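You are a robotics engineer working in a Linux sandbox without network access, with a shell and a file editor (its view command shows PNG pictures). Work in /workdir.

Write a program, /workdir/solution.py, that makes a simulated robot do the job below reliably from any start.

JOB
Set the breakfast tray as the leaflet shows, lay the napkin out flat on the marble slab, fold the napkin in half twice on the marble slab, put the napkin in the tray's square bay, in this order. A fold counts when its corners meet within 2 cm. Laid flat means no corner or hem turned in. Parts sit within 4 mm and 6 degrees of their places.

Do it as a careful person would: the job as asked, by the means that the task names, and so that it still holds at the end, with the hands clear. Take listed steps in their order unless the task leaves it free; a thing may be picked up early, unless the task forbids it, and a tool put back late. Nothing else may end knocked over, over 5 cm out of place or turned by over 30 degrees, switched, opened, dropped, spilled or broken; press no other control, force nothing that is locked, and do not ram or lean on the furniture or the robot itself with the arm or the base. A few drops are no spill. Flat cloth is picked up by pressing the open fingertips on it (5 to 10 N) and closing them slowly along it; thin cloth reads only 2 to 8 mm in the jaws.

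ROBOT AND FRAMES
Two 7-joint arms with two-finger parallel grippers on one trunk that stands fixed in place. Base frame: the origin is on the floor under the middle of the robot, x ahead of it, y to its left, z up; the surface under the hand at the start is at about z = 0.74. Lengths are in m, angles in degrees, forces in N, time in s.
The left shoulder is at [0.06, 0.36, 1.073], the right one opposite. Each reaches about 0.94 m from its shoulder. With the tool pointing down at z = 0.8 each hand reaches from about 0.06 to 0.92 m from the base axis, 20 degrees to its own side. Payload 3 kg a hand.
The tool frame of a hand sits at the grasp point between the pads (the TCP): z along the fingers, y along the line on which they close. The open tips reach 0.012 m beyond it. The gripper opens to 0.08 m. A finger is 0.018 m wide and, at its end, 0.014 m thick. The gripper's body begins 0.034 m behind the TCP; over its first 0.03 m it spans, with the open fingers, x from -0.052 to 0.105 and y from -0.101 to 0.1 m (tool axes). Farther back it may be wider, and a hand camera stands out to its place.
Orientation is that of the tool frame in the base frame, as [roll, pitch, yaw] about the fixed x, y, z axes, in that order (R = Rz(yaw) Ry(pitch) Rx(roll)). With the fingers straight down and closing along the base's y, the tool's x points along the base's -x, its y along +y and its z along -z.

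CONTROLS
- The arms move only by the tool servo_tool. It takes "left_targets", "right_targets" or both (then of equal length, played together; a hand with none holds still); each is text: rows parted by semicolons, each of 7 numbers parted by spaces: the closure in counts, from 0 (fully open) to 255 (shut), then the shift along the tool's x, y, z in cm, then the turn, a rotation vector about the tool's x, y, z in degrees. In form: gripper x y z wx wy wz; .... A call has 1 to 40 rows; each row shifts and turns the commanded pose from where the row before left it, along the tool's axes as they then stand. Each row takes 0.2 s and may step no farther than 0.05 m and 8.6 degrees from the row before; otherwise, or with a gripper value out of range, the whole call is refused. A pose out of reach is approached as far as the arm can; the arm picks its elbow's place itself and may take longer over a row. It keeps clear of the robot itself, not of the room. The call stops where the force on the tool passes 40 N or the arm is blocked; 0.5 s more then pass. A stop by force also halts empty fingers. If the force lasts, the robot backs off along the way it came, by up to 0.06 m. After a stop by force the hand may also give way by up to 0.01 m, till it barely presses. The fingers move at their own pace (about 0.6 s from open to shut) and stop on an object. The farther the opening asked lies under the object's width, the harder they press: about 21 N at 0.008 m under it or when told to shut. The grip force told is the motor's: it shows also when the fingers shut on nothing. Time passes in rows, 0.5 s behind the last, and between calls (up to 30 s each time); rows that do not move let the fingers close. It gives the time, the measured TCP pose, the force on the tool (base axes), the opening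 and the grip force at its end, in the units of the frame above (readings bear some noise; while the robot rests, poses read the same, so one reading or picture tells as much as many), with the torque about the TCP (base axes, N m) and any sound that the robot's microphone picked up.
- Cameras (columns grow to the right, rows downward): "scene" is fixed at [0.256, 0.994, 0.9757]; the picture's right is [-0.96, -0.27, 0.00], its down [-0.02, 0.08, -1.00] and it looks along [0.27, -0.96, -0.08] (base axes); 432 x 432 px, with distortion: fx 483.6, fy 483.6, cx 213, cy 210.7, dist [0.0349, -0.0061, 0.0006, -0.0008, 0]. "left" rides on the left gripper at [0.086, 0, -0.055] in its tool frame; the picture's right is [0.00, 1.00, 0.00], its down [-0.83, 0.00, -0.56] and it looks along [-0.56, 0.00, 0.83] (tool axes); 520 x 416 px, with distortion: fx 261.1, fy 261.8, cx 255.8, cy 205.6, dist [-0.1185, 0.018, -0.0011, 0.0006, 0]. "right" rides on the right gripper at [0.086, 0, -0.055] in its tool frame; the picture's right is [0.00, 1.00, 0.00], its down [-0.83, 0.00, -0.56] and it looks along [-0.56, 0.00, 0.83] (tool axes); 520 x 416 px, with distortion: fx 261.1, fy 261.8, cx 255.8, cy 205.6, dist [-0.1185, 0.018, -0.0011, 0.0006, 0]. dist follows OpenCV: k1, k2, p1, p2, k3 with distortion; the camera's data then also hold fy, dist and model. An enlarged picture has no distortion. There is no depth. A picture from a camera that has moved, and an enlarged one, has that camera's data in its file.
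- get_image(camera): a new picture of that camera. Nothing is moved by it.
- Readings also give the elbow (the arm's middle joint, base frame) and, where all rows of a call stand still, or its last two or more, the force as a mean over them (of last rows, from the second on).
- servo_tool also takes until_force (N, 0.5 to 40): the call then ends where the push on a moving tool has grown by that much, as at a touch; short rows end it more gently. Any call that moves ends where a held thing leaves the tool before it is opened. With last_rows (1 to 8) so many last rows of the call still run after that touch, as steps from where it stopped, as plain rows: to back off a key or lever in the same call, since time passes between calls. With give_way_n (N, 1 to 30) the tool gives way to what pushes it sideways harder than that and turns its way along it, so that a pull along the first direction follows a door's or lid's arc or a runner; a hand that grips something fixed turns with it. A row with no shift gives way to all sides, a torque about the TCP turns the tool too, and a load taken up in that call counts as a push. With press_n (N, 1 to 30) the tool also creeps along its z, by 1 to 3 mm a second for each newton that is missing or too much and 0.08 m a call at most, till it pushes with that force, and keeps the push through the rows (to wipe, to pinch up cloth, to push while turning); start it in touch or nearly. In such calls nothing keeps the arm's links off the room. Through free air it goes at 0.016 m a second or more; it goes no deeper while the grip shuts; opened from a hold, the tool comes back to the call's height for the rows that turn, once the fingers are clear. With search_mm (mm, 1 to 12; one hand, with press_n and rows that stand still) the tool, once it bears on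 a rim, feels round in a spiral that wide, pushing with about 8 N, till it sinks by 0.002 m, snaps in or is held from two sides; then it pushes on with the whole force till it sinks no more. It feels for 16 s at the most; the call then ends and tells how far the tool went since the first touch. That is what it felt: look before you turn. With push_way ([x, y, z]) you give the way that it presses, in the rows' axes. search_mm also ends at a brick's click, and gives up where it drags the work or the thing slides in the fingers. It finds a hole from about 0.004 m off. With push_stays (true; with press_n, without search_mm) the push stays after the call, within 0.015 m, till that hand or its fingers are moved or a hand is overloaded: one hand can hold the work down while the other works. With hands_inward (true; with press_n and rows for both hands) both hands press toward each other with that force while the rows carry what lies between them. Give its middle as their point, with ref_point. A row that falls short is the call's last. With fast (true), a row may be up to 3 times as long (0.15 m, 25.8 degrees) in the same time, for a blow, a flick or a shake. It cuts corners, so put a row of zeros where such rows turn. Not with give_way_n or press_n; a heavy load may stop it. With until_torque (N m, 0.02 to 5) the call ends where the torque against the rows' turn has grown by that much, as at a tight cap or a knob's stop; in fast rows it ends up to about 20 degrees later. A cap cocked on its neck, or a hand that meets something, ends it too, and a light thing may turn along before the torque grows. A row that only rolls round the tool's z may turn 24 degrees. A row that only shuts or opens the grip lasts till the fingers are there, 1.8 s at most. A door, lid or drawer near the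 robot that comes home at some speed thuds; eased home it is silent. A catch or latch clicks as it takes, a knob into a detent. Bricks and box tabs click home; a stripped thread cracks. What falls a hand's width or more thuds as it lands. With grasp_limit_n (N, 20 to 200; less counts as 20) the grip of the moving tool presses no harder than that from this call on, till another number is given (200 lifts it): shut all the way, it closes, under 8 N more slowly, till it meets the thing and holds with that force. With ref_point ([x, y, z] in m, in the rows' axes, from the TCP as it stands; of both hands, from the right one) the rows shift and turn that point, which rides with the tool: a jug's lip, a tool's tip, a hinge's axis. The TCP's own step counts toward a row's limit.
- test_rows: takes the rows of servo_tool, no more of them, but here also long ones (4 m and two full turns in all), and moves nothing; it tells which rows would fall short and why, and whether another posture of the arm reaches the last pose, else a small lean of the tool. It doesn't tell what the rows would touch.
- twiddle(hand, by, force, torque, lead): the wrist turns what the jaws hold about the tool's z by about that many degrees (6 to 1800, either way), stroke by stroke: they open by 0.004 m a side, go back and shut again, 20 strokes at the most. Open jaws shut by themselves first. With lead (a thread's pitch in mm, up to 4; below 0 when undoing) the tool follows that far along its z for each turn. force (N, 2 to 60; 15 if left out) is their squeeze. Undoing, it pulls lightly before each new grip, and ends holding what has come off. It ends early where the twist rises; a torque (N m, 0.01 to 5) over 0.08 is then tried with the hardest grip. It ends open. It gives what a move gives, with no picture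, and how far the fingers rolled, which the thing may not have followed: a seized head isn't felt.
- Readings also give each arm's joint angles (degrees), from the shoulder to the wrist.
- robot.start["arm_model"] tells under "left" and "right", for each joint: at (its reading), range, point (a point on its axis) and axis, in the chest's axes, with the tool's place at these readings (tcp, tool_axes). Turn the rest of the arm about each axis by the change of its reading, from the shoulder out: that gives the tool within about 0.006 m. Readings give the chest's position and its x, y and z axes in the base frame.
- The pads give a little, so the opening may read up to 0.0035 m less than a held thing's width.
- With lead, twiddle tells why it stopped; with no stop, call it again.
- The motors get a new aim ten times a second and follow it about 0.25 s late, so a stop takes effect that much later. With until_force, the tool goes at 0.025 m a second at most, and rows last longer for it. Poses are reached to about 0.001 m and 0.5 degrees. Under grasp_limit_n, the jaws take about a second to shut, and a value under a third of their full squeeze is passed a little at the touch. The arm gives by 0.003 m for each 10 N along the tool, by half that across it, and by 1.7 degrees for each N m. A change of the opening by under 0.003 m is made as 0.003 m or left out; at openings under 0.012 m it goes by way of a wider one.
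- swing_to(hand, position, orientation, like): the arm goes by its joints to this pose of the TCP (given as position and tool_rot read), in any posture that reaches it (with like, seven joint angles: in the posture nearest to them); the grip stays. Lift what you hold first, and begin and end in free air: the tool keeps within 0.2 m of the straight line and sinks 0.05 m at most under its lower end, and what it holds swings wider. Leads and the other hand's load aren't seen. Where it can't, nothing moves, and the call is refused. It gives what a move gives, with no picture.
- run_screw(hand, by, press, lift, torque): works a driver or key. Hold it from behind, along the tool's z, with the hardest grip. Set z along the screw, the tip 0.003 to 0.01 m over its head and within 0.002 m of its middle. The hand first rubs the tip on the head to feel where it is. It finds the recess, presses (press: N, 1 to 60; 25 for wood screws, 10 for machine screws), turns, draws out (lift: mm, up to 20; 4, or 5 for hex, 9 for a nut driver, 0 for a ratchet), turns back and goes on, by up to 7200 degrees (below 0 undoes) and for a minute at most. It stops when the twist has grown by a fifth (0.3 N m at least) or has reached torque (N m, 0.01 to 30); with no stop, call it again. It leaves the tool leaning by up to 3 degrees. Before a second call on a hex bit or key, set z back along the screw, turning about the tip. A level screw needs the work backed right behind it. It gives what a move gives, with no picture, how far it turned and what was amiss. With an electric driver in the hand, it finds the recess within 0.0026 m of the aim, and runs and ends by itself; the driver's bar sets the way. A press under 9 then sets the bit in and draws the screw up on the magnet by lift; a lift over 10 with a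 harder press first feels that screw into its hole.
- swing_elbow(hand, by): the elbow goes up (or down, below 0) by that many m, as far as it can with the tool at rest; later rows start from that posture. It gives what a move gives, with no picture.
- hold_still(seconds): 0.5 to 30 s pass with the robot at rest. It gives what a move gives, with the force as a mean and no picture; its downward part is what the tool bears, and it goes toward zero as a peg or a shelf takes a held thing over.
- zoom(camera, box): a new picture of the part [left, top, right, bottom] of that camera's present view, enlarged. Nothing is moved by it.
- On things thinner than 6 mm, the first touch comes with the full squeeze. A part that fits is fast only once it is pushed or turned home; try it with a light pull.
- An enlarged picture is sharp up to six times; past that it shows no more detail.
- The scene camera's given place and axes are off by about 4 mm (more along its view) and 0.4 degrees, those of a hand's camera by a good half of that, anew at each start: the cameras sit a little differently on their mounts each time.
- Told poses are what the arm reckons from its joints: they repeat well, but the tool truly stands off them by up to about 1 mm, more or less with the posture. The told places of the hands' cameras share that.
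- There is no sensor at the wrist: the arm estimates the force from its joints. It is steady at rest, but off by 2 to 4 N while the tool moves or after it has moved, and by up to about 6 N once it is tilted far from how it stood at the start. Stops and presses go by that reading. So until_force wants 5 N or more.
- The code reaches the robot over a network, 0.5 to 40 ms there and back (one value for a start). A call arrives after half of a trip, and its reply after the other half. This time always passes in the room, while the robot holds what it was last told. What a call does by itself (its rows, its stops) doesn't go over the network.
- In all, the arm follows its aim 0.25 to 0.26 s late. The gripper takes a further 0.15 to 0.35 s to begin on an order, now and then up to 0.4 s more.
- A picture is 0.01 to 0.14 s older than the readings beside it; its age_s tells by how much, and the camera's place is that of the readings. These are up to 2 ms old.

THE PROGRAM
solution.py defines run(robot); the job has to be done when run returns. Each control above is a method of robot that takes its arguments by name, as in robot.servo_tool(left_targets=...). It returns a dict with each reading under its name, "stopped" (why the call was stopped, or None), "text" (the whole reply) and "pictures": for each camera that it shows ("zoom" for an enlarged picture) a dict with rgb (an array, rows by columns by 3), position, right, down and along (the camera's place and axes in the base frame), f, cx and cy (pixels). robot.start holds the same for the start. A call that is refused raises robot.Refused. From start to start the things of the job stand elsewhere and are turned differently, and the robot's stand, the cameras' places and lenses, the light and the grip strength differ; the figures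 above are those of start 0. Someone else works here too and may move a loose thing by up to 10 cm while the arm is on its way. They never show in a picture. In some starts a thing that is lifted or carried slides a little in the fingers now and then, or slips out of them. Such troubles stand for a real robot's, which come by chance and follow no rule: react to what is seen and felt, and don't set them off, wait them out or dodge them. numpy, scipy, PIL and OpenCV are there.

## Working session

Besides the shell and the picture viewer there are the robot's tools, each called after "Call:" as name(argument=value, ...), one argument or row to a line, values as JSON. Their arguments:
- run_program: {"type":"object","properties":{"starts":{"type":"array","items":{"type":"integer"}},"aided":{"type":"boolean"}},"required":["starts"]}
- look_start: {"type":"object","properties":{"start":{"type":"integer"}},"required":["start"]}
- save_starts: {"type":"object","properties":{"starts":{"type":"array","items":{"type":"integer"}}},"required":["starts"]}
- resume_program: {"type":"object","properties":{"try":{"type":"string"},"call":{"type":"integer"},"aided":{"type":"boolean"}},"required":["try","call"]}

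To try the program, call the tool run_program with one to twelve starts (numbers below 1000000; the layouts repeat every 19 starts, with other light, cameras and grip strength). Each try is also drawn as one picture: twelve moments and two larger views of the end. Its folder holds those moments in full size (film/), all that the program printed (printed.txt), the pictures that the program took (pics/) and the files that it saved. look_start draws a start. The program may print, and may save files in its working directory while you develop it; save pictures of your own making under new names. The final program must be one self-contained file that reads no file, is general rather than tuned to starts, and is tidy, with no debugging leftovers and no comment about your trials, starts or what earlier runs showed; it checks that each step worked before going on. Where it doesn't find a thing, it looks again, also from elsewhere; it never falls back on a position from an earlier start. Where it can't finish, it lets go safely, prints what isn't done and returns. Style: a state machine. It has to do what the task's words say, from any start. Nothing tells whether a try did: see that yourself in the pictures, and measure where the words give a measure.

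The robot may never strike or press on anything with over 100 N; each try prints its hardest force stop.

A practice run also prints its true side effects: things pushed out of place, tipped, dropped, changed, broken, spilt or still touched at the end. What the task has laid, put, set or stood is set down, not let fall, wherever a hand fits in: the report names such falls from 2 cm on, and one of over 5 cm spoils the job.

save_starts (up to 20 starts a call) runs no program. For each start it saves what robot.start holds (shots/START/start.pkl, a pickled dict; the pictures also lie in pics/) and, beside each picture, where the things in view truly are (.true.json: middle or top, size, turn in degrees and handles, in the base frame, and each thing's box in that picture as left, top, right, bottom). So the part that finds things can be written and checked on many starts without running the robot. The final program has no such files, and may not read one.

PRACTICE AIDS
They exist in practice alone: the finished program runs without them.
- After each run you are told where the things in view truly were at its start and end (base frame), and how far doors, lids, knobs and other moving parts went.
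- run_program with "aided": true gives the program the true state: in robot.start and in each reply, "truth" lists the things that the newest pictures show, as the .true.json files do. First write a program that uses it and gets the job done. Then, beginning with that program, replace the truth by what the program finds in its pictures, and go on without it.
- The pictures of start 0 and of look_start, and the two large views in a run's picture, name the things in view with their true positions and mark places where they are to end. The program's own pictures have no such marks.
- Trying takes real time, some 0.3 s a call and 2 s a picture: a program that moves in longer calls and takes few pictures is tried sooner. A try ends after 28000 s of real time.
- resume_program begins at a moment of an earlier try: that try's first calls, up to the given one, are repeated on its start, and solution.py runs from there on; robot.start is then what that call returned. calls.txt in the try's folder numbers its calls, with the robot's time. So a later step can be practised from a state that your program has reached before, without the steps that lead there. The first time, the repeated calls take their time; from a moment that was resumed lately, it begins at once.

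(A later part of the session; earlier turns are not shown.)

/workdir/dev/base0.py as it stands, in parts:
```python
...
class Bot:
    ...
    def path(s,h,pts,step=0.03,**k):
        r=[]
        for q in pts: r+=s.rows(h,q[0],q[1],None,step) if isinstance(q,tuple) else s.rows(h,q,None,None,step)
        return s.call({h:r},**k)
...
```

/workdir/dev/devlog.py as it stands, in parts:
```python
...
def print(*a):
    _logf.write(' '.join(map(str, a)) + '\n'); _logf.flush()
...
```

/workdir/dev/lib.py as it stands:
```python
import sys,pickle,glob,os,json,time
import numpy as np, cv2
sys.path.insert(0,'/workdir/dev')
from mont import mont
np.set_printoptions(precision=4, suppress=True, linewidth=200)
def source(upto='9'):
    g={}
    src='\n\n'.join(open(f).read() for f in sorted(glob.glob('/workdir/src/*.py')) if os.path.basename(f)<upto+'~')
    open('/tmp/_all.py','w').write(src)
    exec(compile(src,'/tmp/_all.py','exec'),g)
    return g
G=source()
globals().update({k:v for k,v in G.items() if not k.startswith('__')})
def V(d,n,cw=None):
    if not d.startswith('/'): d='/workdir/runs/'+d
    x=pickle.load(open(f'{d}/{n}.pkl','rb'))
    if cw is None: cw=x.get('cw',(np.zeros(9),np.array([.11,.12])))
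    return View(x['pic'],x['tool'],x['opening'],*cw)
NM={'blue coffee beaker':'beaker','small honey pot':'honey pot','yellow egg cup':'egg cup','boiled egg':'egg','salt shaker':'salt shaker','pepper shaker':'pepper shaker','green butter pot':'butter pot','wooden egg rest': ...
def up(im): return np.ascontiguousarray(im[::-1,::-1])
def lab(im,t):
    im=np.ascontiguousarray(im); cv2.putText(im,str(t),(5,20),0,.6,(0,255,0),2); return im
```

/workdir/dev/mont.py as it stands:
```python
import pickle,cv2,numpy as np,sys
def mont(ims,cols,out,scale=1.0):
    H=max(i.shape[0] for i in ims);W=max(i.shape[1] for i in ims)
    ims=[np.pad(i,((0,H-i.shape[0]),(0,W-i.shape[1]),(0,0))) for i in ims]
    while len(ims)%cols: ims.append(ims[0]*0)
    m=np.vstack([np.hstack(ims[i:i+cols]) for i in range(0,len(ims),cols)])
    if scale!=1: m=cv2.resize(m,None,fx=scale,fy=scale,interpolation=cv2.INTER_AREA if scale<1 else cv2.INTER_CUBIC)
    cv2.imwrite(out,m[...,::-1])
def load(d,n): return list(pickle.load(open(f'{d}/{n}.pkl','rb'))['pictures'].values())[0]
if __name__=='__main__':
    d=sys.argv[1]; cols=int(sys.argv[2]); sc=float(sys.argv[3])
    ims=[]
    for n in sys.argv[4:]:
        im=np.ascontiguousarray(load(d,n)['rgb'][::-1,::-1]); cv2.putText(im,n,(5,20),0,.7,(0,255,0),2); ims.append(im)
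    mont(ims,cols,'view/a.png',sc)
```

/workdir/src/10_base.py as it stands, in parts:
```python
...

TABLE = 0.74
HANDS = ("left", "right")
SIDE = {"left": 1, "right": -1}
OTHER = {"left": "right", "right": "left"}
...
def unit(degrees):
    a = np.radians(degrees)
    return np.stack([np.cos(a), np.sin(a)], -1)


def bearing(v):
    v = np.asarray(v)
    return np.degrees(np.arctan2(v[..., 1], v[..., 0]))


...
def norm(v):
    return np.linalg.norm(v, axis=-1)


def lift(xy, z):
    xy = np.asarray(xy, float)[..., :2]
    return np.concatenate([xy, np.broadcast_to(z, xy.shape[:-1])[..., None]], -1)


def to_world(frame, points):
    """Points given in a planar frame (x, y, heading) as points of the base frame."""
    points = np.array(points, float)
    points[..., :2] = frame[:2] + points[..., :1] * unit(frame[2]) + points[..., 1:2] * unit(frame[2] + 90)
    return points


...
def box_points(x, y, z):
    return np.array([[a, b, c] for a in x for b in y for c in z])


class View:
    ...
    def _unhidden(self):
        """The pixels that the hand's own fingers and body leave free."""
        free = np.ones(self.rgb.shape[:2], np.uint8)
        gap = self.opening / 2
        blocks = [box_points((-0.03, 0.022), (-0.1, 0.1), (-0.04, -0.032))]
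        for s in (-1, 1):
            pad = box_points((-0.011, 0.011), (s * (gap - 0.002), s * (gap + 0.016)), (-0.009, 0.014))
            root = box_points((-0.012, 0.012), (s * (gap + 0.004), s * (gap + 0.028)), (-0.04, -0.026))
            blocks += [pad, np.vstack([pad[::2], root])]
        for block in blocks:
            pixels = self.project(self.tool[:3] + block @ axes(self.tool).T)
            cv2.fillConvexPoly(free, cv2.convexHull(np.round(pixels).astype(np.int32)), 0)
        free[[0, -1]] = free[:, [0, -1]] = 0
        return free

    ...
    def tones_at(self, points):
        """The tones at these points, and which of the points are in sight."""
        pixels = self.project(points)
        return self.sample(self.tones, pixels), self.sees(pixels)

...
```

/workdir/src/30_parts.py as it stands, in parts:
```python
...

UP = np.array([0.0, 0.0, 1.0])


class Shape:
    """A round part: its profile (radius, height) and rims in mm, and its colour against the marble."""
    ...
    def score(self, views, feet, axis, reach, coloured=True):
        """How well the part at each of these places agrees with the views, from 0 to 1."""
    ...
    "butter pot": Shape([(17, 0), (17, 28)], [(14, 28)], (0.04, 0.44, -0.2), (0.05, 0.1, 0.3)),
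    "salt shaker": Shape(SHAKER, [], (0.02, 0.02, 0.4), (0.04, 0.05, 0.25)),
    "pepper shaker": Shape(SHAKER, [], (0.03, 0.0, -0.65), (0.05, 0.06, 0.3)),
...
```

View /workdir/view/a.png

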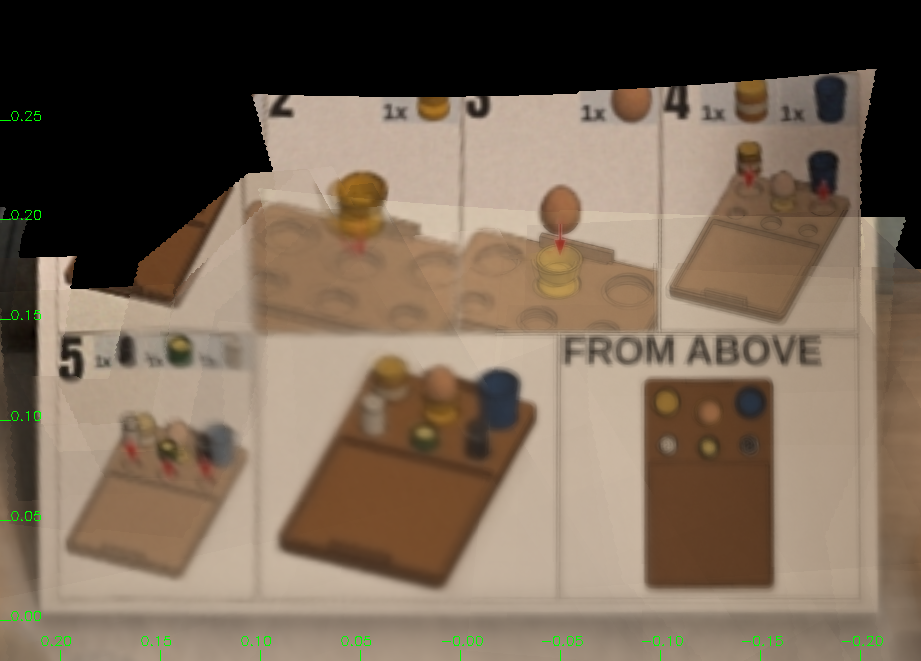

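```bash
cd /workdir; cat > src/25_outlines.py <<'E'
# ---------------------------------------------------------------- finding the slab, the tray and the leaflet

SLAB = np.array([0.41, 0.45])
TRAY = np.array([0.356, 0.222])
DECK, TRAY_FLOOR = 0.7575, 0.747
BAY, BAY_SIDE = np.array([-0.067, 0.0]), 0.206
WELLS = {"egg cup": (0.1228, 0.0, 0.0225), "honey pot": (0.1388, 0.072, 0.0235), "beaker": (0.1388, -0.072, 0.0245),
         "salt shaker": (0.0668, 0.07, 0.0165), "butter pot": (0.0628, 0.0, 0.0185),
         "pepper shaker": (0.0668, -0.07, 0.0165)}
LEAFLET_WIDTH, LEAFLET_DEPTH, LEAFLET_FACE = 0.42, 0.193, 0.3
LEAFLET_RISE = np.array([0.4695, 0.0, 0.883])
BROWNER, PALER, DARKER = (1.5, 3.0, 0.0), (-4.0, -4.0, 0.0), (0.0, 0.0, -3.5)


def line_edges(corners, change, gap, closed=False):
    """Rows of point, outward normal and inward change of tone, along corners that run anticlockwise."""
    corners = np.array(corners, float)
    rows = []
    for a, b in zip(corners, np.roll(corners, -1, 0) if closed else corners[1:]):
        n = max(2, int(norm(b - a) / gap))
        for share in (np.arange(n) + 0.5) / n:
            rows.append([*(a + share * (b - a)), 0, *unit(bearing(b - a) - 90), 0, *change])
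    return np.reshape(rows, (-1, 3, 3))


def rectangle(middle, size):
    return np.add(middle, np.multiply([(-1, -1), (1, -1), (1, 1), (-1, 1)], size) / 2)


def on_level(edges, z):
    return edges + [[0, 0, z], [0, 0, 0], [0, 0, 0]]


def slab_edges():
    far_right, far_left = rectangle((0, 0), SLAB)[1:3] * [0.6, 1]
    near_right, near_left = rectangle((0, 0), SLAB)[[0, 3]]
    return on_level(line_edges([far_left, near_left, near_right, far_right], PALER, 0.015), TABLE)


def tray_edges(gap, filled=()):
    edges = [line_edges(rectangle((0, 0), TRAY - [0.008, 0]), BROWNER, 3 * gap, closed=True),
             line_edges(rectangle(BAY, BAY_SIDE), DARKER, 2 * gap, closed=True)]
    edges[0] = edges[0][np.abs(edges[0][:, 0, 0]) < 0.16]
    for name, (x, y, r) in WELLS.items():
        if name not in filled:
            ring = unit(np.linspace(0, 360, int(2 * np.pi * r / gap), endpoint=False))
            edges.append(np.stack([lift([x, y] + r * ring, 0), lift(ring, 0), lift(0 * ring, DARKER[2])], 1))
    return on_level(np.concatenate(edges), DECK)


def leaflet_edges():
    """The card's sides and the two brown trays that are printed on it, from the middle of its foot."""
    half = LEAFLET_WIDTH / 2
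    edges = np.concatenate([
        line_edges([(0.01, -half), (0.2, -half)], np.negative(DARKER), 0.012),
        line_edges([(0.2, half), (0.01, half)], np.negative(DARKER), 0.012),
        line_edges(rectangle((0.0685, -0.125), (0.104, 0.064)), BROWNER, 0.012, closed=True),
        line_edges([(0.125, 0.0375), (0.0375, 0.0905), (0.016, 0.0095), (0.1065, -0.039)], BROWNER, 0.012)])
    edges[:, :2] = edges[:, :2, :1] * LEAFLET_RISE + edges[:, :2] * [0, 1, 0]
    return on_level(edges, TABLE)


def outline_score(views, edges, frames, reach):
    """How well the edges, at each of these planar frames, agree with the views, from -1 to 1."""
    ahead, left = (lift(unit(frames[:, 2] + turn), 0) for turn in (0, 90))
    turned = edges[None, :, :2] @ np.stack([ahead, left, np.broadcast_to(UP, ahead.shape)], 1)[:, None]
    points, normals = turned[:, :, 0] + lift(frames, 0)[:, None], turned[:, :, 1]
    total = count = 0
    for view in views:
        (inner, seen), (outer, seen_too) = (view.tones_at(points + s * reach * normals) for s in (-1, 1))
        total += np.sum(np.tanh(np.sum((inner - outer) * edges[:, 2], -1)) * (seen & seen_too), 1)
        count += np.sum(seen & seen_too, 1)
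    return total / np.maximum(count, 0.4 * len(edges))


def frames_around(frame, spans, steps):
    ranges = [np.arange(-round(span / step), round(span / step) + 1) * step for span, step in zip(spans, steps)]
    return frame + np.stack(np.meshgrid(*ranges), -1).reshape(-1, 3)


def fit_outline(views, edges, frame, shift, turn, finest=0.001):
    """The planar frame, within that shift and turn of the given one, that suits the views best, and its score."""
    step = min(0.008, shift / 3)
    frames = frames_around(frame, (shift, shift, turn), (step, step, 400 * step))
    while True:
        reach = max(0.8 * step, 0.0007)
        scores = np.concatenate([outline_score(views, edges, frames[i:i + 2000], reach)
                                 for i in range(0, len(frames), 2000)])
        frame = frames[scores.argmax()]
        if step <= finest:
            return frame, outline_score(views, edges, frame[None], 0.0015)[0]
        step /= 2.2
        steps = np.array([step, step, 400 * step])
        frames = frames_around(frame, 3 * steps, steps)
E
python3 - <<'E'
s=open('/workdir/src/30_parts.py').read().replace("UP = np.array([0.0, 0.0, 1.0])\n\n\n","")
s=s.replace('(0.02, 0.02, 0.4), (0.04, 0.05, 0.25))','(0.02, 0.02, 0.3), (0.04, 0.05, 0.3))')
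open('/workdir/src/30_parts.py','w').write(s)
s=open('/workdir/src/10_base.py').read().replace("TABLE = 0.74\n","TABLE = 0.74\nUP = np.array([0.0, 0.0, 1.0])\n").replace("box_points((-0.03, 0.022), (-0.1, 0.1), (-0.04, -0.032))","box_points((-0.03, 0.03), (-0.1, 0.1), (-0.04, -0.031))")
open('/workdir/src/10_base.py','w').write(s)
E
cat > dev/t_out.py <<'E'
import sys; sys.path.insert(0,'/workdir/dev')
from lib import *
C=pickle.load(open('/workdir/dev/cal010.pkl','rb'))
ims=[]
for s in range(12):
    d=f'010_start{s}'; TT=pickle.load(open(f'/workdir/runs/{d}/truth.pkl','rb')); S=TT['S']; T={t['name']:t for t in TT['truth']}
    v=V(d,'r0'); t=time.time()
    sl,sc=fit_outline([v],slab_edges(),np.array([.57,0,0]),0.2,6)
    t1=time.time()
    tr,tc=fit_outline([v],tray_edges(0.015),np.array([*(sl[:2]+[0,-.35]),0]),0.12,30)
    t2=time.time()
    lf,lc=fit_outline([V(d,n,C[s,'right']) for n in ('r0','r1')],leaflet_edges(),np.array([*(sl[:2]+[.16,0]),0]),0.14,15)
    t3=time.time()
    t2_,tc2=fit_outline([V(d,'t1',C[s,'right'])],tray_edges(0.004),tr,0.012,3,0.0002)
    t3_,tc3=fit_outline([V(d,'t0z',C[s,'right'])],tray_edges(0.004),tr,0.012,3,0.0002)
    e=''
    if 'breakfast leaflet' in T:
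        L=T['breakfast leaflet']; fr=np.array([*L['centre'][:2],L['yaw']+90]); e=np.round((lf-[*to_world(fr,[-.0965,0]),fr[2]])*[1000,1000,1],1)
    f=lambda a,o:np.round((a-[*(S+o),0])*[1000,1000,1],1)
    print(s,'slab',f(sl,0),round(sc,2),'tray',f(tr,[-.007,-.346]),round(tc,2),f(t2_,[-.007,-.346]),round(tc2,2),f(t3_,[-.007,-.346]),round(tc3,2),'leaf',f(lf,0),e,round(lc,2),f'{t1-t:.1f} {t2-t1:.1f} {t3-t2:.1f} {time.time()-t3:.1f}')
    v=V(d,'r0',C[s,'right']); ims.append(up(v.rgb*(v.free[...,None]*0.5+0.5)).astype(np.uint8)[:200])
mont(ims[:8],4,'/workdir/view/a.png',.8)
E
python3 dev/t_out.py
```

```text
0 slab [0.1 2.3 0.3] 0.24 tray [2.8 2.  0. ] 0.57 [-0.1  1.2 -0.1] 0.85 [-0.1  1.8 -0.1] 0.92 leaf [146.1   6.   -4. ] [-0.6  0.3  0. ] 0.51 0.2 0.4 0.4 0.2
1 slab [-3.7  5.7  0.3] 0.38 tray [-4.7  6.2 -0.3] 0.57 [0.3 0.4 0.3] 0.86 [0.4 0.8 0.4] 0.93 leaf [129.4  -0.2   2.3] [-0.2  1.2  0.3] 0.53 0.2 0.3 0.4 0.2
2 slab [-1.9 -1.3  0.3] 0.36 tray [-2.1  0.   0.3] 0.59 [-0.5 -0.2  0.1] 0.87 [0.4 0.  0.1] 0.93 leaf [186.5   2.4   0.7]  0.49 0.2 0.3 0.4 0.2
3 slab [-6.1 -3.1  0. ] 0.33 tray [-8.8  0.9  0. ] 0.58 [-0.6  0.2  0.1] 0.87 [-0.6  0.9  0.2] 0.93 leaf [161.9   5.8  -0.4] [-0.6 -0.9  0.6] 0.49 0.2 0.3 0.4 0.3
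4 slab [ 1.  -1.2  0.3] 0.36 tray [ 2.7 -1.6  0.3] 0.62 [-0.6 -1.8  0.4] 0.86 [ 0.2 -1.2  0.4] 0.93 leaf [145.    5.8  -2. ]  0.58 0.2 0.3 0.4 0.2
5 slab [-0.1 -1.1  0. ] 0.4 tray [-0.4  1.2  0. ] 0.54 [-1.4  0.2  0.1] 0.83 [-0.4  0.4  0.2] 0.91 leaf [171.5  19.1   1.3]  0.21 0.2 0.3 0.4 0.2
6 slab [-5.7 -1.6  0.3] 0.34 tray [-3.8 -2.   0.4] 0.53 [ 0.2 -1.   0.4] 0.87 [0.2 0.  0.3] 0.92 leaf [194.3  61.6  -0.3]  0.38 0.2 0.3 0.4 0.2
7 slab [-3.7  0.4  0.3] 0.38 tray [-1.8 -0.9  0.7] 0.53 [-0.3  0.4  0.1] 0.86 [-0.   1.3  0.1] 0.92 leaf [196.3  -0.4   0.6]  0.51 0.2 0.3 0.4 0.2
8 slab [-2.1 -0.7  0. ] 0.31 tray [-1.1 -1.1  0. ] 0.54 [0.  0.1 0.2] 0.85 [0.  0.5 0.2] 0.93 leaf [189.   32.9   1.2] [0.5 0.6 0.2] 0.41 0.2 0.3 0.4 0.2
9 slab [-2.3 -0.4 -0.3] 0.36 tray [-2.5  0.   0. ] 0.54 [0.1 0.  0.1] 0.87 [-0.1  0.3  0.2] 0.92 leaf [173.7  -9.1   3.9] [ 1.   0.6 -0.1] 0.45 0.2 0.3 0.4 0.2
10 slab [-1. -2.  0.] 0.36 tray [-2.9 -0.8 -0.3] 0.63 [-0.6 -0.   0.1] 0.88 [-0.3  0.6  0.2] 0.94 leaf [192.7   0.2  -0.4]  0.5 0.2 0.3 0.4 0.2
11 slab [ 2.7 -2.8  0. ] 0.37 tray [ 0.9 -2.2 -0.4] 0.52 [ 1.1 -0.4 -0. ] 0.85 [ 0.9  0.6 -0. ] 0.93 leaf [194.8  80.9  -1.2] [ 2.3  0.2 -0.2] 0.49 0.2 0.3 0.5 0.3
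```

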